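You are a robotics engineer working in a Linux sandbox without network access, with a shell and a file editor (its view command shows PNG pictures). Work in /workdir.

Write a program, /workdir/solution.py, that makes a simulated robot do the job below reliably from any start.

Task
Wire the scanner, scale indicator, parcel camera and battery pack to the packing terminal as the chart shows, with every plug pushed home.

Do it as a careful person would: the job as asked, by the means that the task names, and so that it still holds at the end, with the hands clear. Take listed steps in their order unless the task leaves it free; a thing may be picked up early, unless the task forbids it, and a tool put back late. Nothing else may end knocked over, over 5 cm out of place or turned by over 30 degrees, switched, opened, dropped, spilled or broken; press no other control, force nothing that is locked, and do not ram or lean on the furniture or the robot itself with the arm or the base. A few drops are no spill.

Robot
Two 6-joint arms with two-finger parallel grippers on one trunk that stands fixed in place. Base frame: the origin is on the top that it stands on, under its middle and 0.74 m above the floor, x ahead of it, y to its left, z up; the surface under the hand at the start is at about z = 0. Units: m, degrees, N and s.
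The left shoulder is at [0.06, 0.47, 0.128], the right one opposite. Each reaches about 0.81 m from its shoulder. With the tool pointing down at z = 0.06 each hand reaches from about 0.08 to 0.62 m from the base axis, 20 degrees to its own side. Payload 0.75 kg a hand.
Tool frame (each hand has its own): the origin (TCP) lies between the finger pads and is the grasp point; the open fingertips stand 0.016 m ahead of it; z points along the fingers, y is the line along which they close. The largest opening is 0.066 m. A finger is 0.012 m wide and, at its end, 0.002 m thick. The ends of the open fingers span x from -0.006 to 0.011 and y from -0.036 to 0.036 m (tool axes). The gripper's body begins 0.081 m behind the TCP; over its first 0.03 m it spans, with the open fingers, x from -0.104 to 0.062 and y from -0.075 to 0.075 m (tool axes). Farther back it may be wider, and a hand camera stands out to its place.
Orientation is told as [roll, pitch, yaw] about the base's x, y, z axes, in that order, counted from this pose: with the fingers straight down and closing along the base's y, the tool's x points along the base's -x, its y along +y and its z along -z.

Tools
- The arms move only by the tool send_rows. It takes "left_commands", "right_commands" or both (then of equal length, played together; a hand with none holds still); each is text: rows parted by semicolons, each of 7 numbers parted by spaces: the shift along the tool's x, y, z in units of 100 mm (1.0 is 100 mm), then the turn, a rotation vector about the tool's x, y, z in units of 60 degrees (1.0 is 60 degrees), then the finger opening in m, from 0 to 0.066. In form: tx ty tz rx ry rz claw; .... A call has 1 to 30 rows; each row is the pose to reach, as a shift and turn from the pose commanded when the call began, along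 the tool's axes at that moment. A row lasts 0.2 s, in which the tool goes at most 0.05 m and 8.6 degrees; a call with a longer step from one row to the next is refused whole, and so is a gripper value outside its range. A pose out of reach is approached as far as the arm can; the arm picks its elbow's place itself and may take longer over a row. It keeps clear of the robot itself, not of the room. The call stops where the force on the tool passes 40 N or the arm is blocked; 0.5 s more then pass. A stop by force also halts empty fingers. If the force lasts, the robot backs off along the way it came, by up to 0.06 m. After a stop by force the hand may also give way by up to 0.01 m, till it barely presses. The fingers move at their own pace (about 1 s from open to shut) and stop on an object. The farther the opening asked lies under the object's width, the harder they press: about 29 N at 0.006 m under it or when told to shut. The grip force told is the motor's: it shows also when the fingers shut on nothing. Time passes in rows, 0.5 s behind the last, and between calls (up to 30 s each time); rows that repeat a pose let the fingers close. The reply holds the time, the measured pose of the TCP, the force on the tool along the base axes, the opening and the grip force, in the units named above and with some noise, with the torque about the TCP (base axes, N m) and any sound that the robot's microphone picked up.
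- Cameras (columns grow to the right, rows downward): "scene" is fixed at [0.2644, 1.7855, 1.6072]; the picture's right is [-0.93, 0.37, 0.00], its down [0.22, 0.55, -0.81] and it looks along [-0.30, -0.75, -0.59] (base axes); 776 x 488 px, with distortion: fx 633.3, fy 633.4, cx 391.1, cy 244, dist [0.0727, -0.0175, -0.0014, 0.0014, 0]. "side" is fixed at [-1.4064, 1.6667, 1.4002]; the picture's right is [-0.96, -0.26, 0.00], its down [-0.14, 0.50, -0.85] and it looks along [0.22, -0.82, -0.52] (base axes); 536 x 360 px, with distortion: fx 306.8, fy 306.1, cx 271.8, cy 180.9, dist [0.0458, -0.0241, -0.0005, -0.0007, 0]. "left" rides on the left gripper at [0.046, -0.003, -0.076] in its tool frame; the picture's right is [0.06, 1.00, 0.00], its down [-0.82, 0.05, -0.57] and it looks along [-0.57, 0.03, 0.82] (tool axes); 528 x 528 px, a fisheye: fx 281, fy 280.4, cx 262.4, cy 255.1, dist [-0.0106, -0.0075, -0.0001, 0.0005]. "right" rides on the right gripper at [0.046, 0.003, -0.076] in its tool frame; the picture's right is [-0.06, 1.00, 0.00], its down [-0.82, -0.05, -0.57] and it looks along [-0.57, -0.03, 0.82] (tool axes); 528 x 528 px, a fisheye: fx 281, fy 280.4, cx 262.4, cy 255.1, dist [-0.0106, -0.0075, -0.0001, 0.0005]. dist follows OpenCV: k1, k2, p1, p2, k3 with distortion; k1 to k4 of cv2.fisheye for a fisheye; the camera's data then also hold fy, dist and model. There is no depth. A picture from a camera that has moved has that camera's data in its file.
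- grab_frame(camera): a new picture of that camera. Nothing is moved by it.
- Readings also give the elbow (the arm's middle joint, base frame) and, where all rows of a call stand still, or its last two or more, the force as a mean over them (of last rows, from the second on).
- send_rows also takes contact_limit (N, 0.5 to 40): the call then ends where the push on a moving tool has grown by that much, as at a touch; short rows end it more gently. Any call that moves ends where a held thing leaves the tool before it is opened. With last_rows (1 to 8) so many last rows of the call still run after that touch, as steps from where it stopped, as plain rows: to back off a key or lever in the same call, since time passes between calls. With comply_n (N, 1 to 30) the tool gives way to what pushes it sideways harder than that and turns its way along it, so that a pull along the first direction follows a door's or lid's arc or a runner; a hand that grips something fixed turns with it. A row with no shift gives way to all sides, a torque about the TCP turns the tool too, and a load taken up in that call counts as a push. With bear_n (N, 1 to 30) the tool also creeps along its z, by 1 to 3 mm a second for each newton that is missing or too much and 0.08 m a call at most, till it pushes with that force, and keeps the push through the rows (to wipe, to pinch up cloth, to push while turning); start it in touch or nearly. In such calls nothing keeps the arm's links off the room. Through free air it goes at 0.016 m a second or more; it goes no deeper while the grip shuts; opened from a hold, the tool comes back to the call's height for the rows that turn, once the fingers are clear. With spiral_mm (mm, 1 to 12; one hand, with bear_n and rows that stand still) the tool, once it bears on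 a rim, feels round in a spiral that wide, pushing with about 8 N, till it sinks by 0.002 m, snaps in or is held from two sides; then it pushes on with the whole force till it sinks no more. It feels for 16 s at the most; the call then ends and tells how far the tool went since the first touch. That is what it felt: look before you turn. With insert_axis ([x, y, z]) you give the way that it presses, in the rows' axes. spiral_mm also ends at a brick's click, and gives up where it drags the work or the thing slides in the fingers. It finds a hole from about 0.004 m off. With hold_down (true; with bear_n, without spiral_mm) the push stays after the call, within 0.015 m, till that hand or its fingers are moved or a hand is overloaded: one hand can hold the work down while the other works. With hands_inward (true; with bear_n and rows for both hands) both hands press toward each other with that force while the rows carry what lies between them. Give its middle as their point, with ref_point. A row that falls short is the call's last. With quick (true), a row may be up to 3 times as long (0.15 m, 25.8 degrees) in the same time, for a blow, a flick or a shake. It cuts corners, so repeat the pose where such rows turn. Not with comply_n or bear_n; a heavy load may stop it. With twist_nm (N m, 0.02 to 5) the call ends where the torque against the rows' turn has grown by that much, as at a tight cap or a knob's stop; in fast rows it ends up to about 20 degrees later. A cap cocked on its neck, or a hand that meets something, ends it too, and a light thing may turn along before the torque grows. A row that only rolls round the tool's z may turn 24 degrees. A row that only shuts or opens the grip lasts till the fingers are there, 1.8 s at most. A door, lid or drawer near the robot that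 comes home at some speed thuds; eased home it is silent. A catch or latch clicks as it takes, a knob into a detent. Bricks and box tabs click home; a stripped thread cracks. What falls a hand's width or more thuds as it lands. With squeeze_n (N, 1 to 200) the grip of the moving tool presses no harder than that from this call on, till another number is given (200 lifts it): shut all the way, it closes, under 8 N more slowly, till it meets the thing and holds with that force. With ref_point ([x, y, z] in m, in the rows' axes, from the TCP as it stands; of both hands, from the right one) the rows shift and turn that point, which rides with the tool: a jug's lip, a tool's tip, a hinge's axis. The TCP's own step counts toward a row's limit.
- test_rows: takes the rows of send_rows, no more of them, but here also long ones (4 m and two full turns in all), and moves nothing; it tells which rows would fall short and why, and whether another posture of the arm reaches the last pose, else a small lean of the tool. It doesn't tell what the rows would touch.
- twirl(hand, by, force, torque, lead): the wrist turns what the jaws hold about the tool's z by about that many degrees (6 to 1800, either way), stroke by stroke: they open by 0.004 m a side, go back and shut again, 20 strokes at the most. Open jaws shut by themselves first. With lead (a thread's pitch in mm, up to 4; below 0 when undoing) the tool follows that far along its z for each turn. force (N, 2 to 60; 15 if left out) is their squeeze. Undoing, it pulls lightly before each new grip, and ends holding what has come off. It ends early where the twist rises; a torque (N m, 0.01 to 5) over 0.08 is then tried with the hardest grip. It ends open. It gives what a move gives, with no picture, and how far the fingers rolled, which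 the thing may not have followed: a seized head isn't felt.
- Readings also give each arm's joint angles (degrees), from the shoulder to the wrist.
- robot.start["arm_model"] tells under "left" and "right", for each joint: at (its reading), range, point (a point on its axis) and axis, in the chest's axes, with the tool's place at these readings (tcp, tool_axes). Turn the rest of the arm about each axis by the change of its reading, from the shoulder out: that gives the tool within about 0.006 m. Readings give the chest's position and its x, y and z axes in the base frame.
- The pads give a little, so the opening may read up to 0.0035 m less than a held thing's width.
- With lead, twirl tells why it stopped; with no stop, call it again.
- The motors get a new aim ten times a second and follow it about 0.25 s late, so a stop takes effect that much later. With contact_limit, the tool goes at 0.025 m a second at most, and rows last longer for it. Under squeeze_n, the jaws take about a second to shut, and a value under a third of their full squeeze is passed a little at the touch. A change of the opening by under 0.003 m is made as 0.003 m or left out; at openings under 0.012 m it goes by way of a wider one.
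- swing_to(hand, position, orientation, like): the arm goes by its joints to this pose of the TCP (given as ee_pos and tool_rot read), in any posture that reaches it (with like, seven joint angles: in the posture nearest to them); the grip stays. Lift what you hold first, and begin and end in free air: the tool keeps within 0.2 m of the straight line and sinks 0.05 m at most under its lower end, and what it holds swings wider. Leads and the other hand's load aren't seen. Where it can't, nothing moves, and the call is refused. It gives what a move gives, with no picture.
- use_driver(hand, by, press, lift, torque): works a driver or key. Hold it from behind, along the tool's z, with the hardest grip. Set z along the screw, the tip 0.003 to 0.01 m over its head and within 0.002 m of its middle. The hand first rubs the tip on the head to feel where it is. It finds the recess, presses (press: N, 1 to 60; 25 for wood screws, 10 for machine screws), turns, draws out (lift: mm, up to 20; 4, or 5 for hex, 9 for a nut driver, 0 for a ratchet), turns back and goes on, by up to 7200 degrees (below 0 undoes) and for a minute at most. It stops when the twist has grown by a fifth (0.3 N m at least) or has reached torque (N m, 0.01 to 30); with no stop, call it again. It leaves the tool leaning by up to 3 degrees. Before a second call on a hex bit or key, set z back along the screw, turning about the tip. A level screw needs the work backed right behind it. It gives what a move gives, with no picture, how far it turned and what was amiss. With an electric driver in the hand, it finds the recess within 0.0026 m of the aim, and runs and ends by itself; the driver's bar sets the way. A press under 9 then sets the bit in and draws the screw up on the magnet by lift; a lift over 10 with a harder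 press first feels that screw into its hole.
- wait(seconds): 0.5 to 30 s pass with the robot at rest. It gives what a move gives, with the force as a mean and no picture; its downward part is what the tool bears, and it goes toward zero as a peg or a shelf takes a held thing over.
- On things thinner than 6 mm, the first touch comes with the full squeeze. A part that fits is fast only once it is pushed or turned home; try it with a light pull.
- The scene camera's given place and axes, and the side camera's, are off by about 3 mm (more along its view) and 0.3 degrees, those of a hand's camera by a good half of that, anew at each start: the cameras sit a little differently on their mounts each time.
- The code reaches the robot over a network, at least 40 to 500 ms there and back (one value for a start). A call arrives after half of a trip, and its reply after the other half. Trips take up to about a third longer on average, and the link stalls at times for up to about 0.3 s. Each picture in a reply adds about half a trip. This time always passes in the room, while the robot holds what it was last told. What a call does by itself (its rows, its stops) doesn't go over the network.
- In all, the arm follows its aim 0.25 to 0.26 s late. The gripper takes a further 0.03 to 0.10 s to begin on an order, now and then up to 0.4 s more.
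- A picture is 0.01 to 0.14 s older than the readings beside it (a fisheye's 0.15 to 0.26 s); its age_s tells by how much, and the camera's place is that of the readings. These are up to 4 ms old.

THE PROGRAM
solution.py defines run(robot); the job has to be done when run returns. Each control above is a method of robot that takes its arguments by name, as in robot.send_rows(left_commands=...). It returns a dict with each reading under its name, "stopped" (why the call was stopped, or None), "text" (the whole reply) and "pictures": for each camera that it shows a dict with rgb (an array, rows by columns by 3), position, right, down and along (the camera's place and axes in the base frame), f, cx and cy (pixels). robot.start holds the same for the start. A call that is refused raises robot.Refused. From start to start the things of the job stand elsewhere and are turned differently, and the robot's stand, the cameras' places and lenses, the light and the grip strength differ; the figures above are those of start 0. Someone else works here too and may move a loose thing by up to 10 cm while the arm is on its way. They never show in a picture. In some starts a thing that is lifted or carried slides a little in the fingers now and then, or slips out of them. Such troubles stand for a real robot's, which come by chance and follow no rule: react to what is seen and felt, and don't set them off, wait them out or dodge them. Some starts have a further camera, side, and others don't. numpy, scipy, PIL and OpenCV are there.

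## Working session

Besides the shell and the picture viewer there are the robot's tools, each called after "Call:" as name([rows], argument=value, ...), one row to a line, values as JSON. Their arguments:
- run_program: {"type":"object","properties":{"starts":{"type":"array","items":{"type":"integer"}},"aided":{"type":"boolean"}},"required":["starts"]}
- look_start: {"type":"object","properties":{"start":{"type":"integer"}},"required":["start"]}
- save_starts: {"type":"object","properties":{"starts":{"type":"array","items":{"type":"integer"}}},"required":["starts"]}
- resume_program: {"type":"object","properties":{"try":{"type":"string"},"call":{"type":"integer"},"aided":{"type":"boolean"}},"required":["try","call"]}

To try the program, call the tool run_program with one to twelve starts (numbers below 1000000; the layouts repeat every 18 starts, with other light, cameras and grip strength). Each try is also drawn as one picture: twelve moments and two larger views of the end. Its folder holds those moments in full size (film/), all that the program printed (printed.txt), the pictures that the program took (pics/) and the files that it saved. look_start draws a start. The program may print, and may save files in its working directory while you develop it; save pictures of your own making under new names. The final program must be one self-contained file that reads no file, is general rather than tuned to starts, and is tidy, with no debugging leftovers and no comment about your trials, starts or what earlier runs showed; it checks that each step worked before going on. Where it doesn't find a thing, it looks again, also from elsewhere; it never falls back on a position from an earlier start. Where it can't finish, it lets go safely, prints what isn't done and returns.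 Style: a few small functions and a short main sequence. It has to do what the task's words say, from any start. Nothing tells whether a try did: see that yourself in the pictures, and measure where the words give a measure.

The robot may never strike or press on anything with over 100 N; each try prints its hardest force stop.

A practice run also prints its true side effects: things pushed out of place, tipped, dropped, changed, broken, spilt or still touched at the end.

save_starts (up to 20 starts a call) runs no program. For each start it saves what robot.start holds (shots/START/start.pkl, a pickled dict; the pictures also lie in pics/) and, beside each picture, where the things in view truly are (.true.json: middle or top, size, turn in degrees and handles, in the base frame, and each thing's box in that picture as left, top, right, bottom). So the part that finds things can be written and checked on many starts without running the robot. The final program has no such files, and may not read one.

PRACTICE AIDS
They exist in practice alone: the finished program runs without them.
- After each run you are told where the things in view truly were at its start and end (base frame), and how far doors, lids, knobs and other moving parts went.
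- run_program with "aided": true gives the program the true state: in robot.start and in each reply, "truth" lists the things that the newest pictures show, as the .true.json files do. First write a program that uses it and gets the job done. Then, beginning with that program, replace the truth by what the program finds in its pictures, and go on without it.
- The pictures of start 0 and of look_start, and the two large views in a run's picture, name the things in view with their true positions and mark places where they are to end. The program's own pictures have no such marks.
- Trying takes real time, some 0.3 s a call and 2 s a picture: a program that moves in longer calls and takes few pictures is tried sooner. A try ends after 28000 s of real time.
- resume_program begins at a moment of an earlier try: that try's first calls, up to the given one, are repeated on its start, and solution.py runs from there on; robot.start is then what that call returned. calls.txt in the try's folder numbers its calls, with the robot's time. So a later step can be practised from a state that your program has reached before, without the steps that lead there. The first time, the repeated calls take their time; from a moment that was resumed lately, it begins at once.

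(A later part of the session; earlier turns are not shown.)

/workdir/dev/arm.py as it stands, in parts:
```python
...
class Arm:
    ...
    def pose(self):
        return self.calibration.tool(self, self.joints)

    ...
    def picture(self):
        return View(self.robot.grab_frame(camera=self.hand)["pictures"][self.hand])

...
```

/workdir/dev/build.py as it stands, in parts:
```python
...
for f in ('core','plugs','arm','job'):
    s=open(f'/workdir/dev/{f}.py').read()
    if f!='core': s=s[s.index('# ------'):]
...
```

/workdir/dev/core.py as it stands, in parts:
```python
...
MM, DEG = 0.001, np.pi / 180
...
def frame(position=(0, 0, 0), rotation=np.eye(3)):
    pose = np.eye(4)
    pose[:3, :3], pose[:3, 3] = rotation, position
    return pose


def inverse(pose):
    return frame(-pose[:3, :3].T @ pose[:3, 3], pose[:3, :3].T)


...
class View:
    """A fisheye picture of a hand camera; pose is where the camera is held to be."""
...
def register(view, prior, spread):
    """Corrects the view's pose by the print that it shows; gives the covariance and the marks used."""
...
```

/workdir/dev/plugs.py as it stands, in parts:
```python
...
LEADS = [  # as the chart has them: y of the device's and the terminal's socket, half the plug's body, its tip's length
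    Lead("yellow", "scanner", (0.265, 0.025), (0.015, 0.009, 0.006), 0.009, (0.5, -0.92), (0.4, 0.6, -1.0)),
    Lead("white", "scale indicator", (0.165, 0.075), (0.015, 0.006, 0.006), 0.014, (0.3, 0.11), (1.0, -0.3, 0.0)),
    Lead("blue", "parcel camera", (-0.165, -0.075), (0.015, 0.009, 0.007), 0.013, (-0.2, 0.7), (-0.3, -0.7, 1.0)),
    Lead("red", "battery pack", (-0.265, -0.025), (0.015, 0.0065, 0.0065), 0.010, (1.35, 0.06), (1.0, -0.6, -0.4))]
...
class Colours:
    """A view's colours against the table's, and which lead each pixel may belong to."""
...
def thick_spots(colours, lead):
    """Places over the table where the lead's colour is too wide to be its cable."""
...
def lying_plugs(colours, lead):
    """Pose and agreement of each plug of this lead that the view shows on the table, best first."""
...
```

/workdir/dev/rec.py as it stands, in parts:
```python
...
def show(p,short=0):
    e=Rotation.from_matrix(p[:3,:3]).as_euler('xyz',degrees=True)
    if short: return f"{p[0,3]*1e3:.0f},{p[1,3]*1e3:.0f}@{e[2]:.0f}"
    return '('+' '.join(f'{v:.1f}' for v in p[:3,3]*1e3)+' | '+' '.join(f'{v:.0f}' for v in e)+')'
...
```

Call:
run_program(starts=[189,190,191,192,193,194,195,196,197])

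```text
start 189: the program ran to its end; ended at 461 s after 329 calls; force stops 0; side effects: none; picture: runs/027_start189/film.png
truly, at the start (base frame, m): yellow lead middle [0.321, 0.42, 0.003]; yellow plug middle [0.437, 0.391, 0.006], turned -125.0 degrees; yellow plug middle [0.387, 0.321, 0.006], turned -125.0 degrees; white lead middle [0.242, 0.224, 0.004]; white plug middle [0.356, 0.267, 0.006], turned -90.0 degrees; white plug middle [0.356, 0.181, 0.006], turned -90.0 degrees; blue lead middle [0.282, 0.182, 0.003]; blue plug middle [0.393, 0.23, 0.007], turned -87.0 degrees; blue plug middle [0.397, 0.145, 0.007], turned -87.0 degrees; red lead middle [0.248, 0.019, 0.003]; red plug middle [0.365, -0.004, 0.007], turned -123.0 degrees; red plug middle [0.319, -0.077, 0.007], turned -123.0 degrees; long divider strip middle [0.292, -0.25, 0.033], turned -90.0 degrees; long divider strip middle [0.336, -0.25, 0.033], turned -90.0 degrees; short divider strip middle [0.38, -0.25, 0.033], turned -90.0 degrees; strip stand middle [0.358, -0.25, 0.011], turned -90.0 degrees
truly, at the end (base frame, m): yellow lead middle [0.362, 0.316, 0.02]; yellow plug middle [0.457, 0.435, 0.032], turned -90.0 degrees; yellow plug middle [0.457, 0.195, 0.032], turned -90.0 degrees; white lead middle [0.348, 0.291, 0.015]; white plug middle [0.46, 0.335, 0.032], turned -90.0 degrees; white plug middle [0.46, 0.245, 0.032], turned -90.0 degrees; blue lead middle [0.348, 0.049, 0.015]; blue plug middle [0.459, 0.095, 0.032], turned -90.0 degrees; blue plug middle [0.459, 0.005, 0.032], turned -90.0 degrees; red lead middle [0.362, 0.026, 0.02]; red plug middle [0.458, 0.145, 0.032], turned -90.0 degrees; red plug middle [0.458, -0.095, 0.032],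 turned -90.0 degrees; ink carton middle [0.358, -0.45, 0.025], turned -90.0 degrees; long divider strip middle [0.292, -0.25, 0.033], turned -90.0 degrees; long divider strip middle [0.336, -0.25, 0.033], turned -90.0 degrees; short divider strip middle [0.38, -0.25, 0.033], turned -90.0 degrees
All four leads are wired, with every plug home.

start 190: the program ran to its end; ended at 396 s after 291 calls; force stops 0; side effects: none; picture: runs/027_start190/film.png
truly, at the start (base frame, m): yellow lead middle [0.299, 0.456, 0.003]; yellow plug middle [0.418, 0.456, 0.006], turned -111.0 degrees; yellow plug middle [0.387, 0.375, 0.006], turned -111.0 degrees; white lead middle [0.271, 0.287, 0.003]; white plug middle [0.39, 0.314, 0.006], turned -98.0 degrees; white plug middle [0.377, 0.228, 0.006], turned -98.0 degrees; blue lead middle [0.26, 0.148, 0.003]; blue plug middle [0.381, 0.153, 0.007], turned -108.0 degrees; blue plug middle [0.354, 0.071, 0.007], turned -108.0 degrees; red lead middle [0.32, 0.085, 0.004]; red plug middle [0.438, 0.072, 0.007], turned -117.0 degrees; red plug middle [0.399, -0.005, 0.007], turned -117.0 degrees; ink carton middle [0.358, -0.45, 0.025], turned -90.0 degrees; green ink bottle middle [0.431, -0.59, 0.04], turned -110.0 degrees; blue ink bottle middle [0.357, -0.59, 0.04], turned -110.0 degrees; green ink bottle middle [0.283, -0.59, 0.04], turned -90.0 degrees
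truly, at the end (base frame, m): yellow lead middle [0.362, 0.315, 0.02]; yellow plug middle [0.457, 0.435, 0.032], turned -90.0 degrees; yellow plug middle [0.457, 0.195, 0.032], turned -90.0 degrees; white lead middle [0.348, 0.291, 0.015]; white plug middle [0.46, 0.335, 0.032], turned -90.0 degrees; white plug middle [0.46, 0.245, 0.032], turned -90.0 degrees; blue lead middle [0.348, 0.049, 0.015]; blue plug middle [0.459, 0.095, 0.032], turned -90.0 degrees; blue plug middle [0.459, 0.005, 0.032], turned -90.0 degrees; red lead middle [0.362, 0.025, 0.02]; red plug middle [0.458, 0.145, 0.032], turned -90.0 degrees; red plug middle [0.458, -0.095, 0.032], turned -91.0 degrees; ink carton middle [0.358, -0.45, 0.025], turned -90.0 degrees; long divider strip middle [0.292, -0.25, 0.033], turned -90.0 degrees; long divider strip middle [0.336, -0.25, 0.033], turned -90.0 degrees; short divider strip middle [0.38, -0.25, 0.033], turned -90.0 degrees
All four leads are wired, with every plug home.

start 191: the program ran to its end; ended at 367 s after 292 calls; force stops 1, the hardest at 40 N; side effects: none; picture: runs/027_start191/film.png
truly, at the start (base frame, m): yellow lead middle [0.278, 0.333, 0.003]; yellow plug middle [0.392, 0.37, 0.006], turned -93.0 degrees; yellow plug middle [0.387, 0.284, 0.006], turned -93.0 degrees; white lead middle [0.254, 0.167, 0.003]; white plug middle [0.375, 0.167, 0.006], turned -111.0 degrees; white plug middle [0.345, 0.086, 0.006], turned -111.0 degrees; blue lead middle [0.256, 0.003, 0.003]; blue plug middle [0.376, 0.023, 0.007], turned -101.0 degrees; blue plug middle [0.359, -0.061, 0.007], turned -101.0 degrees; red lead middle [0.309, -0.201, 0.003]; red plug middle [0.391, -0.115, 0.007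], turned -65.0 degrees; red plug middle [0.428, -0.192, 0.007], turned -65.0 degrees; long divider strip middle [0.336, -0.35, 0.033], turned -90.0 degrees; short divider strip middle [0.38, -0.35, 0.033], turned -90.0 degrees; long divider strip middle [0.292, -0.35, 0.033], turned -90.0 degrees; short divider strip middle [0.424, -0.35, 0.033], turned -90.0 degrees
truly, at the end (base frame, m): yellow lead middle [0.362, 0.215, 0.021]; yellow plug middle [0.457, 0.335, 0.032], turned -90.0 degrees; yellow plug middle [0.457, 0.095, 0.032], turned -90.0 degrees; white lead middle [0.348, 0.191, 0.015]; white plug middle [0.46, 0.235, 0.032], turned -90.0 degrees; white plug middle [0.46, 0.145, 0.032], turned -90.0 degrees; blue lead middle [0.348, -0.051, 0.015]; blue plug middle [0.459, -0.005, 0.032], turned -90.0 degrees; blue plug middle [0.459, -0.095, 0.032], turned -90.0 degrees; red lead middle [0.363, -0.074, 0.02]; red plug middle [0.458, 0.045, 0.032], turned -90.0 degrees; red plug middle [0.458, -0.195, 0.032], turned -90.0 degrees; long divider strip middle [0.292, -0.35, 0.033], turned -90.0 degrees; long divider strip middle [0.336, -0.35, 0.033], turned -90.0 degrees; short divider strip middle [0.38, -0.35, 0.033], turned -90.0 degrees; strip stand middle [0.358, -0.35, 0.011], turned -90.0 degrees
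All four leads are wired, with every plug home.

start 192: the program ran to its end; ended at 487 s after 352 calls; force stops 1, the hardest at 40 N; side effects: none; picture: runs/027_start192/film.png
truly, at the start (base frame, m): yellow lead middle [0.303, 0.255, 0.003]; yellow plug middle [0.379, 0.347, 0.006], turned -61.0 degrees; yellow plug middle [0.421, 0.272, 0.006], turned -61.0 degrees; white lead middle [0.246, 0.095, 0.004]; white plug middle [0.338, 0.184, 0.006], turned -63.0 degrees; white plug middle [0.361, 0.101, 0.006], turned -63.0 degrees; blue lead middle [0.272, 0.008, 0.004]; blue plug middle [0.381, 0.061, 0.007], turned -81.0 degrees; blue plug middle [0.389, -0.022, 0.007], turned -86.0 degrees; red lead middle [0.264, -0.132, 0.003]; red plug middle [0.383, -0.126, 0.007], turned -109.0 degrees; red plug middle [0.356, -0.208, 0.007], turned -109.0 degrees; long divider strip middle [0.336, -0.35, 0.033], turned -90.0 degrees; short divider strip middle [0.38, -0.35, 0.033], turned -90.0 degrees; long divider strip middle [0.292, -0.35, 0.033], turned -90.0 degrees; short divider strip middle [0.424, -0.35, 0.033], turned -90.0 degrees
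truly, at the end (base frame, m): yellow lead middle [0.363, 0.215, 0.02]; yellow plug middle [0.457, 0.335, 0.032], turned -90.0 degrees; yellow plug middle [0.457, 0.095, 0.032], turned -90.0 degrees; white lead middle [0.348, 0.19, 0.015]; white plug middle [0.46, 0.235, 0.032], turned -90.0 degrees; white plug middle [0.46, 0.145, 0.032], turned -90.0 degrees; blue lead middle [0.348, -0.054, 0.015]; blue plug middle [0.459, -0.005, 0.032], turned -90.0 degrees; blue plug middle [0.459, -0.095, 0.032], turned -90.0 degrees; red lead middle [0.362, -0.075, 0.02]; red plug middle [0.458, 0.045, 0.032], turned -90.0 degrees; red plug middle [0.458, -0.195, 0.032], turned -90.0 degrees; long divider strip middle [0.292, -0.35, 0.033], turned -90.0 degrees; long divider strip middle [0.336, -0.35, 0.033], turned -90.0 degrees; short divider strip middle [0.38, -0.35, 0.033], turned -90.0 degrees; strip stand middle [0.358, -0.35, 0.011], turned -90.0 degrees
Trying anew: something keeps the hand from the blue plug
All four leads are wired, with every plug home.

start 193: the program ran to its end; ended at 417 s after 315 calls; force stops 1, the hardest at 40 N; side effects: none; picture: runs/027_start193/film.png
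truly, at the start (base frame, m): yellow lead middle [0.29, 0.309, 0.003]; yellow plug middle [0.399, 0.356, 0.006], turned -88.0 degrees; yellow plug middle [0.402, 0.27, 0.006], turned -88.0 degrees; white lead middle [0.274, 0.191, 0.003]; white plug middle [0.394, 0.211, 0.006], turned -101.0 degrees; white plug middle [0.378, 0.127, 0.006], turned -101.0 degrees; blue lead middle [0.295, 0.043, 0.003]; blue plug middle [0.414, 0.069, 0.007], turned -98.0 degrees; blue plug middle [0.401, -0.016, 0.007], turned -98.0 degrees; red lead middle [0.292, -0.19, 0.003]; red plug middle [0.363, -0.094, 0.007], turned -58.0 degrees; red plug middle [0.409, -0.167, 0.007], turned -58.0 degrees; long divider strip middle [0.336, -0.35, 0.033], turned -90.0 degrees; short divider strip middle [0.38, -0.35, 0.033], turned -90.0 degrees; long divider strip middle [0.292, -0.35, 0.033], turned -90.0 degrees; short divider strip middle [0.424, -0.35, 0.033], turned -90.0 degrees
truly, at the end (base frame, m): yellow lead middle [0.362, 0.215, 0.02]; yellow plug middle [0.457, 0.335, 0.032], turned -90.0 degrees; yellow plug middle [0.457, 0.095, 0.032], turned -90.0 degrees; white lead middle [0.348, 0.191, 0.015]; white plug middle [0.46, 0.235, 0.032], turned -90.0 degrees; white plug middle [0.46, 0.145, 0.032], turned -90.0 degrees; blue lead middle [0.348, -0.051, 0.016]; blue plug middle [0.459, -0.005, 0.032], turned -90.0 degrees; blue plug middle [0.459, -0.095, 0.032], turned -90.0 degrees; red lead middle [0.362, -0.074, 0.021]; red plug middle [0.458, 0.045, 0.032], turned -90.0 degrees; long divider strip middle [0.292, -0.35, 0.033], turned -90.0 degrees; long divider strip middle [0.336, -0.35, 0.033], turned -90.0 degrees; short divider strip middle [0.38, -0.35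, 0.033], turned -90.0 degrees; strip stand middle [0.358, -0.35, 0.011], turned -90.0 degrees; short divider strip middle [0.424, -0.35, 0.033], turned -90.0 degrees
All four leads are wired, with every plug home.

start 194: the program ran to its end; ended at 457 s after 348 calls; force stops 2, the hardest at 40 N; side effects: none; picture: runs/027_start194/film.png
truly, at the start (base frame, m): yellow lead middle [0.325, 0.24, 0.003]; yellow plug middle [0.4, 0.323, 0.006], turned -55.0 degrees; yellow plug middle [0.449, 0.252, 0.006], turned -55.0 degrees; white lead middle [0.267, 0.144, 0.003]; white plug middle [0.379, 0.192, 0.006], turned -87.0 degrees; white plug middle [0.383, 0.107, 0.006], turned -87.0 degrees; blue lead middle [0.307, -0.039, 0.005]; blue plug middle [0.398, 0.035, 0.007], turned -68.0 degrees; blue plug middle [0.429, -0.045, 0.007], turned -68.0 degrees; red lead middle [0.178, -0.057, 0.003]; red plug middle [0.29, -0.015, 0.007], turned -91.0 degrees; red plug middle [0.289, -0.101, 0.007], turned -91.0 degrees; long divider strip middle [0.336, -0.35, 0.033], turned -90.0 degrees; short divider strip middle [0.38, -0.35, 0.033], turned -90.0 degrees; long divider strip middle [0.292, -0.35, 0.033], turned -90.0 degrees; short divider strip middle [0.424, -0.35, 0.033], turned -90.0 degrees
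truly, at the end (base frame, m): yellow lead middle [0.363, 0.22, 0.02]; yellow plug middle [0.457, 0.335, 0.032], turned -90.0 degrees; yellow plug middle [0.457, 0.095, 0.032], turned -90.0 degrees; white lead middle [0.348, 0.191, 0.015]; white plug middle [0.46, 0.235, 0.032], turned -90.0 degrees; white plug middle [0.46, 0.145, 0.032], turned -90.0 degrees; blue lead middle [0.35, -0.042, 0.015]; blue plug middle [0.459, -0.005, 0.032], turned -90.0 degrees; red lead middle [0.363, -0.074, 0.017]; red plug middle [0.458, 0.045, 0.032], turned -90.0 degrees; long divider strip middle [0.292, -0.35, 0.033], turned -90.0 degrees; long divider strip middle [0.336, -0.35, 0.033], turned -90.0 degrees; short divider strip middle [0.38, -0.35, 0.033], turned -90.0 degrees; strip stand middle [0.358, -0.35, 0.011], turned -90.0 degrees; short divider strip middle [0.424, -0.35, 0.033], turned -90.0 degrees; ink carton middle [0.358, -0.55, 0.025], turned -90.0 degrees
Trying anew: a cable lies too near the red plug
All four leads are wired, with every plug home.

start 195: the program ran to its end; ended at 460 s after 345 calls; force stops 0; side effects: none; picture: runs/027_start195/film.png
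truly, at the start (base frame, m): yellow lead middle [0.185, 0.168, 0.003]; yellow plug middle [0.282, 0.238, 0.006], turned -75.0 degrees; yellow plug middle [0.304, 0.155, 0.006], turned -75.0 degrees; white lead middle [0.304, 0.12, 0.004]; white plug middle [0.418, 0.158, 0.006], turned -92.0 degrees; white plug middle [0.415, 0.072, 0.006], turned -92.0 degrees; blue lead middle [0.296, 0.074, 0.003]; blue plug middle [0.409, 0.118, 0.007], turned -90.0 degrees; blue plug middle [0.409, 0.032, 0.007], turned -90.0 degrees; red lead middle [0.283, -0.05, 0.003]; red plug middle [0.395, -0.009, 0.007], turned -91.0 degrees; red plug middle [0.394, -0.095, 0.007], turned -91.0 degrees; long divider strip middle [0.336, -0.35, 0.033], turned -90.0 degrees; short divider strip middle [0.38, -0.35, 0.033], turned -90.0 degrees; long divider strip middle [0.292, -0.35, 0.033], turned -90.0 degrees; short divider strip middle [0.424, -0.35, 0.033], turned -90.0 degrees
truly, at the end (base frame, m): yellow lead middle [0.363, 0.215, 0.019]; yellow plug middle [0.457, 0.335, 0.032], turned -90.0 degrees; yellow plug middle [0.457, 0.095, 0.032], turned -90.0 degrees; white lead middle [0.349, 0.193, 0.014]; white plug middle [0.46, 0.235, 0.032], turned -90.0 degrees; white plug middle [0.46, 0.145, 0.032], turned -90.0 degrees; blue lead middle [0.348, -0.047, 0.015]; blue plug middle [0.459, -0.005, 0.032], turned -90.0 degrees; blue plug middle [0.459, -0.095, 0.032], turned -90.0 degrees; red lead middle [0.364, -0.071, 0.016]; red plug middle [0.458, 0.045, 0.032], turned -90.0 degrees; red plug middle [0.458, -0.195, 0.032], turned -90.0 degrees; long divider strip middle [0.292, -0.35, 0.033], turned -90.0 degrees; long divider strip middle [0.336, -0.35, 0.033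], turned -90.0 degrees; short divider strip middle [0.38, -0.35, 0.033], turned -90.0 degrees; strip stand middle [0.358, -0.35, 0.011], turned -90.0 degrees
All four leads are wired, with every plug home.

start 196: the program ran to its end; ended at 664 s after 445 calls; force stops 2, the hardest at 40 N; side effects: none; picture: runs/027_start196/film.png
truly, at the start (base frame, m): yellow lead middle [0.191, 0.234, 0.003]; yellow plug middle [0.287, 0.304, 0.006], turned -75.0 degrees; yellow plug middle [0.309, 0.221, 0.006], turned -75.0 degrees; white lead middle [0.307, 0.097, 0.004]; white plug middle [0.383, 0.192, 0.006], turned -59.0 degrees; white plug middle [0.427, 0.118, 0.006], turned -59.0 degrees; blue lead middle [0.295, 0.039, 0.003]; blue plug middle [0.412, 0.067, 0.007], turned -98.0 degrees; blue plug middle [0.402, -0.019, 0.007], turned -97.0 degrees; red lead middle [0.322, -0.149, 0.003]; red plug middle [0.411, -0.069, 0.007], turned -69.0 degrees; red plug middle [0.441, -0.149, 0.007], turned -69.0 degrees; long divider strip middle [0.336, -0.35, 0.033], turned -90.0 degrees; short divider strip middle [0.38, -0.35, 0.033], turned -90.0 degrees; long divider strip middle [0.292, -0.35, 0.033], turned -90.0 degrees; short divider strip middle [0.424, -0.35, 0.033], turned -90.0 degrees
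truly, at the end (base frame, m): yellow lead middle [0.362, 0.215, 0.02]; yellow plug middle [0.457, 0.335, 0.032], turned -90.0 degrees; yellow plug middle [0.457, 0.095, 0.032], turned -90.0 degrees; white lead middle [0.348, 0.191, 0.015]; white plug middle [0.46, 0.235, 0.032], turned -90.0 degrees; white plug middle [0.46, 0.145, 0.032], turned -90.0 degrees; blue lead middle [0.348, -0.046, 0.015]; blue plug middle [0.459, -0.005, 0.032], turned -90.0 degrees; blue plug middle [0.459, -0.095, 0.032], turned -90.0 degrees; red lead middle [0.362, -0.075, 0.02]; red plug middle [0.458, 0.045, 0.032], turned -90.0 degrees; red plug middle [0.458, -0.195, 0.032], turned -90.0 degrees; long divider strip middle [0.292, -0.35, 0.033], turned -90.0 degrees; long divider strip middle [0.336, -0.35, 0.033], turned -90.0 degrees; short divider strip middle [0.38, -0.35, 0.033], turned -90.0 degrees; strip stand middle [0.358, -0.35, 0.011], turned -90.0 degrees
Trying anew: the left arm stopped: stopped in row 2 (left hand): the force on the tool passed its limit at 40 N (the readings are from after the stop); the commanded pose is now the measured one
All four leads are wired, with every plug home.

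start 197: the program ran to its end; ended at 528 s after 355 calls; force stops 1, the hardest at 40 N; side effects: none; picture: runs/027_start197/film.png
truly, at the start (base frame, m): yellow lead middle [0.251, 0.391, 0.003]; yellow plug middle [0.356, 0.445, 0.006], turned -84.0 degrees; yellow plug middle [0.366, 0.36, 0.006], turned -84.0 degrees; white lead middle [0.219, 0.251, 0.003]; white plug middle [0.327, 0.308, 0.006], turned -83.0 degrees; white plug middle [0.338, 0.223, 0.006], turned -83.0 degrees; blue lead middle [0.212, 0.114, 0.004]; blue plug middle [0.333, 0.125, 0.007], turned -106.0 degrees; blue plug middle [0.309, 0.042, 0.007], turned -105.0 degrees; red lead middle [0.271, 0.032, 0.003]; red plug middle [0.389, 0.047, 0.007], turned -104.0 degrees; red plug middle [0.37, -0.037, 0.007], turned -104.0 degrees; ink carton middle [0.308, -0.45, 0.025], turned -90.0 degrees; green ink bottle middle [0.381, -0.59, 0.04], turned -110.0 degrees; ink carton leaflet middle [0.587, -0.45, 0.133], turned -90.0 degrees; blue ink bottle middle [0.307, -0.59, 0.04], turned -110.0 degrees
truly, at the end (base frame, m): yellow lead middle [0.312, 0.315, 0.021]; yellow plug middle [0.407, 0.435, 0.032], turned -90.0 degrees; yellow plug middle [0.407, 0.195, 0.032], turned -90.0 degrees; white lead middle [0.298, 0.291, 0.015]; white plug middle [0.41, 0.335, 0.032], turned -90.0 degrees; white plug middle [0.41, 0.245, 0.032], turned -90.0 degrees; blue lead middle [0.298, 0.05, 0.015]; blue plug middle [0.409, 0.095, 0.032], turned -90.0 degrees; blue plug middle [0.409, 0.005, 0.032], turned -90.0 degrees; red lead middle [0.313, 0.027, 0.017]; red plug middle [0.408, 0.145, 0.032], turned -90.0 degrees; red plug middle [0.408, -0.095, 0.032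], turned -90.0 degrees; ink carton middle [0.308, -0.45, 0.025], turned -90.0 degrees; long divider strip middle [0.286, -0.25, 0.033], turned -90.0 degrees; short divider strip middle [0.33, -0.25, 0.033], turned -90.0 degrees; long divider strip middle [0.242, -0.25, 0.033], turned -90.0 degrees
Trying anew: a cable lies too near the blue plug
All four leads are wired, with every plug home.
```

```bash
cd /workdir && md5sum solution.py runs/027_start19[346]/solution.py && python - <<'E'
import cv2,numpy as np,glob
rows=[]
for r in ['027_start193','027_start194']:
    fs=sorted(glob.glob(f'runs/{r}/pics/*_left.png')+glob.glob(f'runs/{r}/pics/*_right.png'))[-8:]
    print([f.split('/')[-1] for f in fs])
    ims=[]
    for f in fs:
        im=cv2.imread(f)[::-1,::-1][170:410,144:384]
        im=cv2.resize(im,None,fx=1.6,fy=1.6,interpolation=cv2.INTER_CUBIC)
        im=(255*(im/255.)**.7).astype(np.uint8)
        cv2.putText(im,r[-3:]+' '+f.split('/')[-1][:-4],(5,375),0,0.6,(0,255,255),2); ims.append(im)
    rows+= [np.hstack(ims[:4]),np.hstack(ims[4:])]
cv2.imwrite('view/a.png',np.vstack(rows))
E
grep -n -i "stop\|force" runs/027_start196/calls.txt | head; sed -n 1,3p runs/027_start196/calls.txt; cat runs/027_start196/printed.txt
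```

```text
f25e1391625375efd58accceaca0d026  solution.py
f25e1391625375efd58accceaca0d026  runs/027_start193/solution.py
f25e1391625375efd58accceaca0d026  runs/027_start194/solution.py
f25e1391625375efd58accceaca0d026  runs/027_start196/solution.py
['336_right.png', '339_right.png', '341_right.png', '343_right.png', '348_left.png', '350_left.png', '352_left.png', '354_left.png']
['371_right.png', '373_right.png', '375_right.png', '380_left.png', '382_left.png', '385_left.png', '387_left.png', '389_left.png']
1 1.6 s swing_to
2 4.1 s swing_to
3 5.9 s swing_to
Trying anew: the left arm stopped: stopped in row 2 (left hand): the force on the tool passed its limit at 40 N (the readings are from after the stop); the commanded pose is now the measured one
All four leads are wired, with every plug home.
```

View /workdir/view/a.png

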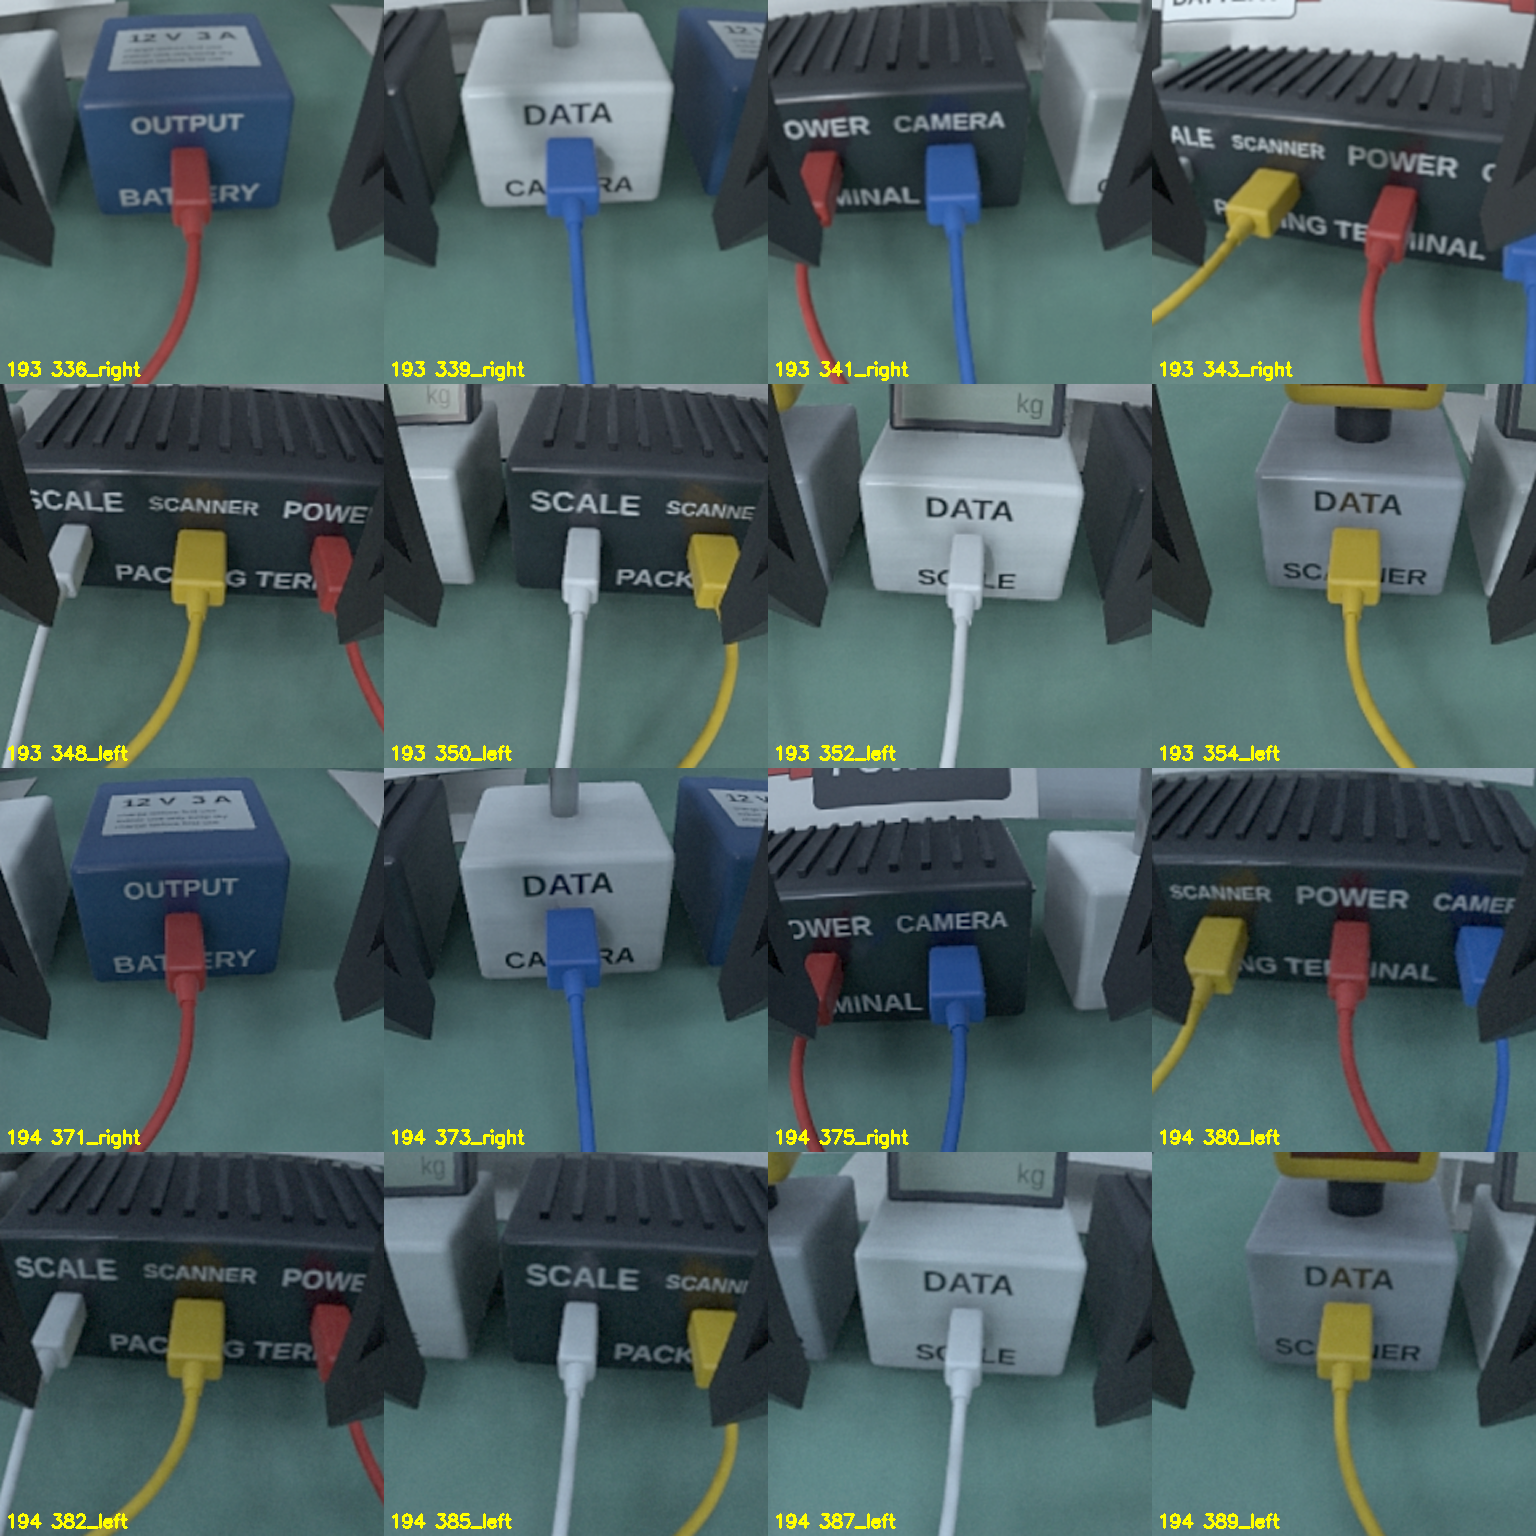

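```bash
cd /workdir && grep -B14 -A8 "TROUBLE the right arm stopped" runs/020_start15/dbg.txt | cut -c1-190; awk '{printf "%s%s ", $1, substr($4,1,2)} END{print ""}' runs/027_start196/calls.txt | fold -w 200; ls runs/027_start196/pics/*.png | wc -l; cat runs/027_start196/pics/$(ls runs/027_start196/pics | grep json | sed -n 20p)
```

```text
304   lying (-70.9 -193.5 7.5 | 0 4 -9) 0.92 
307   held (-0.4 -0.1 -1.8 | -0 -41 0) 0.85 plug (-69.6 -193.5 7.0 | 0 3 -9) 0.0119 
309   held (0.3 -0.1 -2.2 | 0 -41 0) 0.87 plug (-39.9 -25.1 32.7 | 0 0 -0) 0.0119 
311   held (0.3 -0.1 -2.2 | 0 -41 0) 0.87 plug (-34.7 -24.8 31.2 | -0 -0 -0) 0.0119 
312   before (-27.3 -25.1 32.5 | -0 -0 -0) 
314   press 3 1.2 [-10.9 -17.1   0.4] False 
315   press 6 2.0 [-14.7 -17.9   0.8] False 
316   press 9 2.1 [-16.6 -16.8   2.3] False 
317   press 12 4.1 [-15.9  -7.8   1.7] False 
318   press 15 4.8 [-22.5 -18.6   1.2] False 
319   press 18 5.5 [-23.  -12.5   1.8] False 
320   press 21 8.7 [-24.1 -14.1   0.5] True 
321   press 24 9.6 [-30.9 -24.3   0.1] True 
322    !! send_rows None stopped in row 2 (right hand): the force on the tool passed its limit at 40 N (the readings are from after the stop); the commanded pose is now the measured one 
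322 TROUBLE the right arm stopped: stopped in row 2 (right hand): the force on the tool passed its limit at 40 N (the readings are from after the stop); the commanded pose is now the measure
329   check red (-15.1 -264.6 32.4 | 0 -0 -0) 1.0 
331   check blue (-14.9 -165.0 32.1 | 0 0 -0) 1.0 
333   check blue (-15.3 -74.7 32.5 | -1 -0 -0) 0.98 
338   check red (-14.7 -24.9 32.3 | 0 0 0) 1.0 
338  push again red -0.025 -0.00028996042246620495 
341   lying (-15.1 -24.9 32.5 | 1 -0 0) 1.0 
346   held (-4.2 -0.3 -3.8 | -0 -21 0) 0.86 plug (-14.7 -24.8 32.1 | 0 -1 -0) 0.0119 
347   press 3 10.2 [-14.4  14.3   2.9] False 
1sw 2sw 3sw 4se 5gr 6sw 7sw 8se 9gr 10sw 11sw 12se 13gr 14se 15gr 16se 17gr 18se 19sw 20sw 21se 22gr 23se 24gr 25se 26gr 27se 28gr 29se 30gr 31se 32se 33gr 34se 35gr 36se 37gr 38se 39se 40se 41se 42se
 43se 44se 45se 46se 47gr 48se 49se 50se 51sw 52sw 53se 54gr 55se 56gr 57se 58gr 59se 60gr 61se 62se 63se 64se 65gr 66se 67gr 68se 69gr 70se 71se 72se 73se 74se 75se 76se 77se 78se 79se 80gr 81se 82se
 83se 84gr 85se 86gr 87se 88gr 89se 90gr 91se 92gr 93se 94se 95gr 96se 97gr 98se 99se 100se 101se 102gr 103se 104gr 105se 106gr 107se 108gr 109se 110gr 111se 112se 113gr 114se 115gr 116se 117gr 118se 
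119se 120se 121se 122se 123se 124se 125se 126se 127gr 128se 129se 130se 131sw 132sw 133se 134gr 135se 136gr 137se 138gr 139se 140gr 141se 142gr 143se 144se 145gr 146se 147gr 148se 149se 150se 151se 15
2gr 153se 154gr 155se 156gr 157se 158gr 159se 160gr 161se 162se 163gr 164se 165gr 166se 167gr 168se 169se 170se 171se 172se 173se 174se 175se 176se 177se 178se 179gr 180se 181se 182se 183gr 184se 185g
r 186se 187gr 188se 189gr 190se 191se 192gr 193se 194gr 195se 196gr 197se 198se 199se 200se 201se 202se 203se 204se 205se 206se 207se 208se 209se 210se 211sw 212sw 213se 214gr 215se 216gr 217se 218gr 
219se 220gr 221se 222gr 223se 224gr 225se 226gr 227se 228gr 229se 230gr 231se 232gr 233se 234gr 235se 236gr 237se 238gr 239se 240gr 241se 242gr 243se 244gr 245se 246gr 247se 248gr 249se 250sw 251sw 25
2se 253gr 254se 255gr 256se 257sw 258sw 259se 260gr 261se 262gr 263se 264sw 265sw 266se 267gr 268se 269gr 270se 271gr 272se 273gr 274se 275gr 276se 277gr 278se 279gr 280se 281sw 282sw 283se 284gr 285s
e 286gr 287se 288se 289se 290se 291se 292se 293se 294se 295se 296se 297se 298se 299gr 300se 301gr 302se 303gr 304se 305gr 306se 307se 308se 309se 310gr 311se 312gr 313se 314gr 315se 316se 317se 318se 
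319se 320se 321se 322se 323se 324se 325se 326se 327gr 328se 329se 330se 331gr 332se 333gr 334se 335gr 336se 337se 338se 339gr 340se 341gr 342se 343gr 344se 345se 346se 347se 348se 349se 350gr 351se 35
2gr 353se 354se 355se 356se 357se 358se 359gr 360se 361gr 362se 363se 364se 365se 366se 367se 368se 369se 370se 371gr 372se 373se 374se 375gr 376se 377sw 378sw 379se 380gr 381se 382gr 383se 384se 385s
e 386se 387gr 388se 389gr 390se 391gr 392se 393se 394se 395se 396se 397se 398se 399se 400se 401gr 402se 403se 404se 405gr 406se 407gr 408se 409gr 410se 411se 412gr 413se 414se 415se 416gr 417se 418se 
419se 420se 421se 422se 423se 424se 425se 426gr 427se 428se 429se 430gr 431se 432gr 433se 434sw 435sw 436se 437gr 438se 439gr 440se 441gr 442se 443gr 444se 445sw 
134
{"position": [0.3391, -0.1437, 0.1815], "right": [0.0857, 0.996, 0.0253], "down": [0.7585, -0.0817, 0.6465], "along": [0.6461, -0.0362, -0.7624], "f": 281.0, "cx": 262.4, "cy": 255.1, "fy": 280.4, "dist": [-0.0106, -0.0075, -0.0001, 0.0005], "model": "fisheye", "age_s": 0.2}
```

```bash
cd /workdir && for r in 027_start192 026_start181; do echo $r; awk '{printf "%s%s ", $1, substr($4,1,2)} END{print ""}' runs/$r/calls.txt | sed 's/[0-9]*se /./g' | fold -w 200; done; ls runs/027_start192/pics | grep png | tr '\n' ' ' | sed 's/.png//g' | fold -w 200
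```

```text
027_start192
1sw 2sw 3sw .5gr 6sw 7sw .9gr 10sw 11sw .13gr .15gr .17gr .19sw 20sw .22gr .24gr .26gr .28gr .30gr ..33gr .35gr .37gr .........47gr ...51sw 52sw .54gr .56gr .58gr ..61gr .63gr .65gr ...........77gr ..
.81sw 82sw .84gr .86gr .88gr .90gr ..93gr .95gr .97gr ............110gr ...114sw 115sw .117gr .119gr .121gr .123gr .125gr ..128gr .130gr ....135gr .137gr .139gr .141gr .143gr ..146gr .148gr .150gr ...
.......161gr ...165gr .167sw 168sw .170gr .172gr .174gr .176gr .178gr ......185sw 186sw .188gr .190gr .192gr .194sw 195sw .197gr .199gr .201gr ..204gr ..........215gr .217gr .219gr .221gr .223gr ....2
28gr .230gr .232gr .234gr ..........245gr ...249gr .251gr .253gr ..256gr .258gr .260gr ...........272gr ...276gr .278gr .280gr ...284gr .286gr .288gr .........298gr ...302gr .304sw 305sw .307gr .309gr
 ...313gr .315gr .317gr ...........329gr ...333gr .335gr .337gr .339gr .341sw 342sw .344gr .346gr .348gr .350gr .352sw 
026_start181
1sw 2sw 3sw .5gr 6sw 7sw .9gr 10sw 11sw .13gr .15gr .17gr .19sw 20sw .22gr .24gr .26gr .28gr ..31gr .33gr .35gr ..........46gr ...50sw 51sw .53gr .55gr .57gr ..60gr .62gr .64gr ..........75gr ...79gr 
.81gr .83gr .85gr ..88gr .90gr ....95gr .97gr .99gr .101gr ..104gr .106gr .108gr .........118gr ...122sw 123sw .125gr .127gr .129gr .131gr .133gr ..136gr .138gr ....143gr .145gr .147gr .149sw 150sw .1
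52gr .154gr .156gr .158gr ........167gr .169gr .171gr .173sw 174sw .176gr .178gr .180gr .182gr .184gr .........194gr .196gr .198gr .200gr ..203gr .205gr .207gr ..........218gr ...222gr .224gr .226gr .
228gr ..231gr .233gr .235gr ............248gr .....254gr ...258gr .260gr .262gr ....267gr .269gr .271gr .........281gr ...285gr .287sw 288sw .290gr .292gr ..295gr .297gr .299gr .........309gr ...313sw
 314sw .316gr .318gr .320gr ..323gr .325gr .327gr .........337gr ...341sw 342sw .344gr .346gr .348gr .350gr .352sw 353sw .355gr .357gr .359gr .361gr .363sw 
000_left 000_right 000_scene 000_side 006_left 011_right 016_right 018_right 021_right 027_left 029_left 032_left 034_left 037_left 040_left 043_left 045_left 057_left 066_right 068_right 071_right 07
4_right 077_right 079_right 094_right 102_left 105_left 107_left 109_left 113_left 115_left 118_left 133_left 141_right 143_right 146_right 148_right 150_right 153_right 156_right 161_right 163_right 
166_right 168_right 170_right 174_right 176_right 178_right 191_right 195_right 201_left 203_left 205_left 207_left 210_left 221_right 223_right 225_right 230_left 233_left 235_left 238_left 250_left 
252_left 254_left 257_left 259_left 264_left 266_left 268_left 270_left 282_left 287_left 289_left 291_left 294_left 296_left 299_left 311_left 316_left 318_left 320_left 324_left 326_left 328_left 33
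9_left 343_left 349_right 351_right 355_right 357_right 359_right 372_right 376_right 378_right 380_right 383_right 388_left 390_left 392_left 394_left 
```

```bash
cd /workdir && cat > dev/sheet.py <<'E'
"""sheet.py cols run:call ... : hand pictures of a run without a log, by the number of the grab_frame call"""
import sys,glob,cv2,numpy as np,os
cols=int(sys.argv[1]); ims=[]
for a in sys.argv[2:]:
    r,cs=a.split(':'); d=f'/workdir/runs/{r}'
    grabs=[int(l.split()[0]) for l in open(d+'/calls.txt') if 'grab_frame' in l]
    fs=sorted(f for f in glob.glob(d+'/pics/*.png') if not os.path.basename(f).startswith('000'))
    for c in map(int,cs.split(',')):
        im=cv2.imread(fs[grabs.index(c)])[::-1,::-1][110:500,64:464]
        im=(255*(im/255.)**.7).astype(np.uint8); cv2.putText(im,f'{r[-3:]} {c}',(5,20),0,0.6,(0,255,255),2); ims.append(im)
while len(ims)%cols: ims.append(ims[0]*0)
cv2.imwrite('/workdir/view/a.png',np.vstack([np.hstack(ims[i:i+cols]) for i in range(0,len(ims),cols)]))
E
python dev/sheet.py 4 027_start192:176,178,188,199 026_start181:145,147,169,171 027_start196:192,194,196,214
```

```text
(no output)
```

View /workdir/view/a.png

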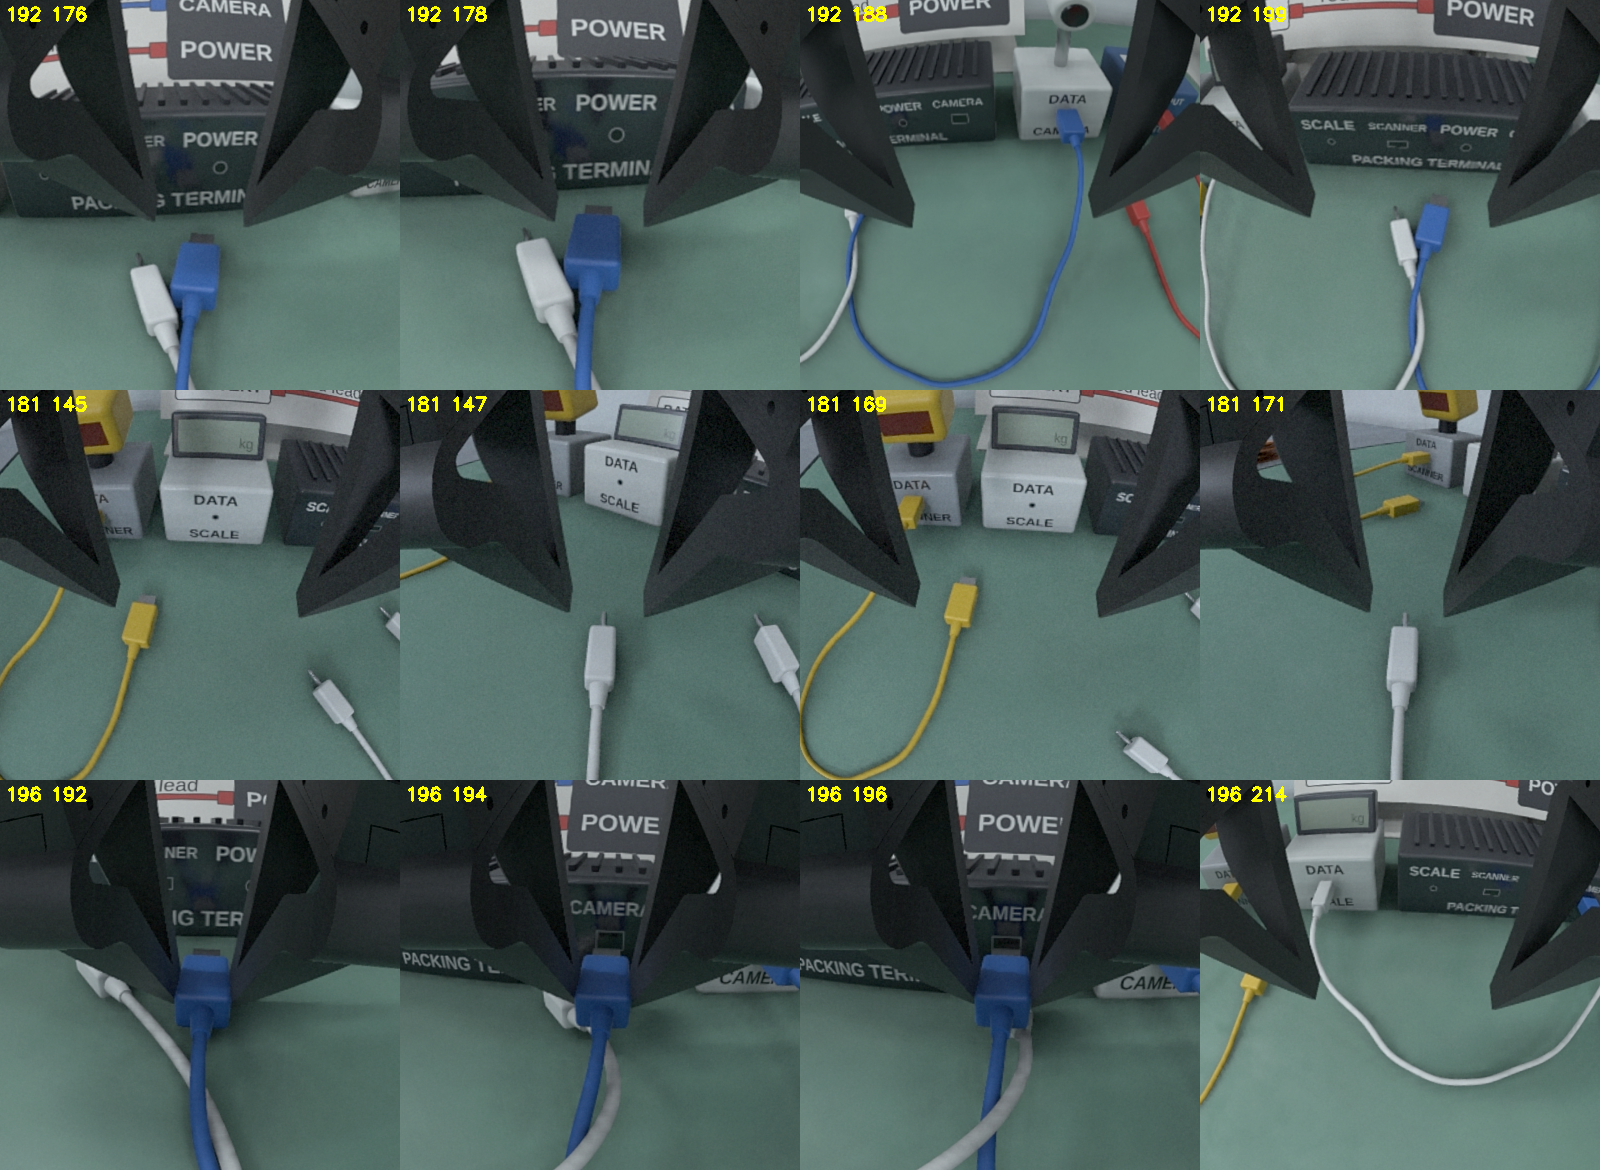

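```bash
cd /workdir && cat > dev/t181.py <<'E'
import sys,glob,os,json; sys.path.insert(0,'/workdir/dev')
from plugs import *
from rec import show
def load(r,c):
    d=f'/workdir/runs/{r}'
    grabs=[int(l.split()[0]) for l in open(d+'/calls.txt') if 'grab_frame' in l]
    f=sorted(f for f in glob.glob(d+'/pics/*.png') if not os.path.basename(f).startswith('000'))[grabs.index(c)]
    p=json.load(open(f[:-4]+'.json')); p['rgb']=cv2.imread(f)[...,::-1]; return View(p)
spread=np.diag(np.r_[[10*MM]*3,[3*DEG]*3]**2); ims=[]; fix=frame([-0.473,-0.07,0])
for c in (145,147,169,171):
    v=load('026_start181',c); raw=v.pose; v.pose=fix@raw
    n=register(v,v.pose,spread)[1]
    if n>8: fix=v.pose@inverse(raw)
    col=Colours(v); w=LEADS[1]
    print(c,n,show(v.pose),'spots',[np.round(s*1e3) for s in thick_spots(col,w)],[(show(p,1),round(s,2)) for p,s in lying_plugs(col,w)])
    im=(255*(v.rgb[...,::-1]/255)**.7).astype(np.uint8).copy(); im[col.masks['white']>0]=(255,0,255); ims.append(im[::-1,::-1][110:500,64:464])
cv2.imwrite('/workdir/view/a.png',np.hstack(ims))
E
python dev/t181.py
```

```text
145 5 (-156.7 159.2 178.1 | 140 -1 95) spots [array([-82.,  12.,   6.]), array([-134.,   80.,    6.])] [('-130,82@35', 0.96), ('-82,12@41', 0.75)]
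147 7 (-195.7 40.0 107.2 | 122 1 127) spots [array([ 86., 322.,   6.]), array([-86.,  10.,   6.]), array([-140.,   80.,    6.])] [('-86,10@38', 1.0), ('-136,82@34', 1.0), ('76,311@13', 0.32)]
169 9 (-179.0 181.3 180.3 | 140 1 94) spots [array([-88.,   8.,   6.]), array([-192.,   86.,    6.]), array([ 78., 316.,   6.])] [('-86,9@39', 0.97), ('-190,88@46', 0.88), ('79,309@91', 0.42)]
171 0 (-247.5 37.1 106.2 | 125 1 138) spots [array([-106.,   10.,    6.]), array([-202.,   86.,    6.])] [('-201,86@45', 0.88), ('-103,10@38', 0.8)]
```

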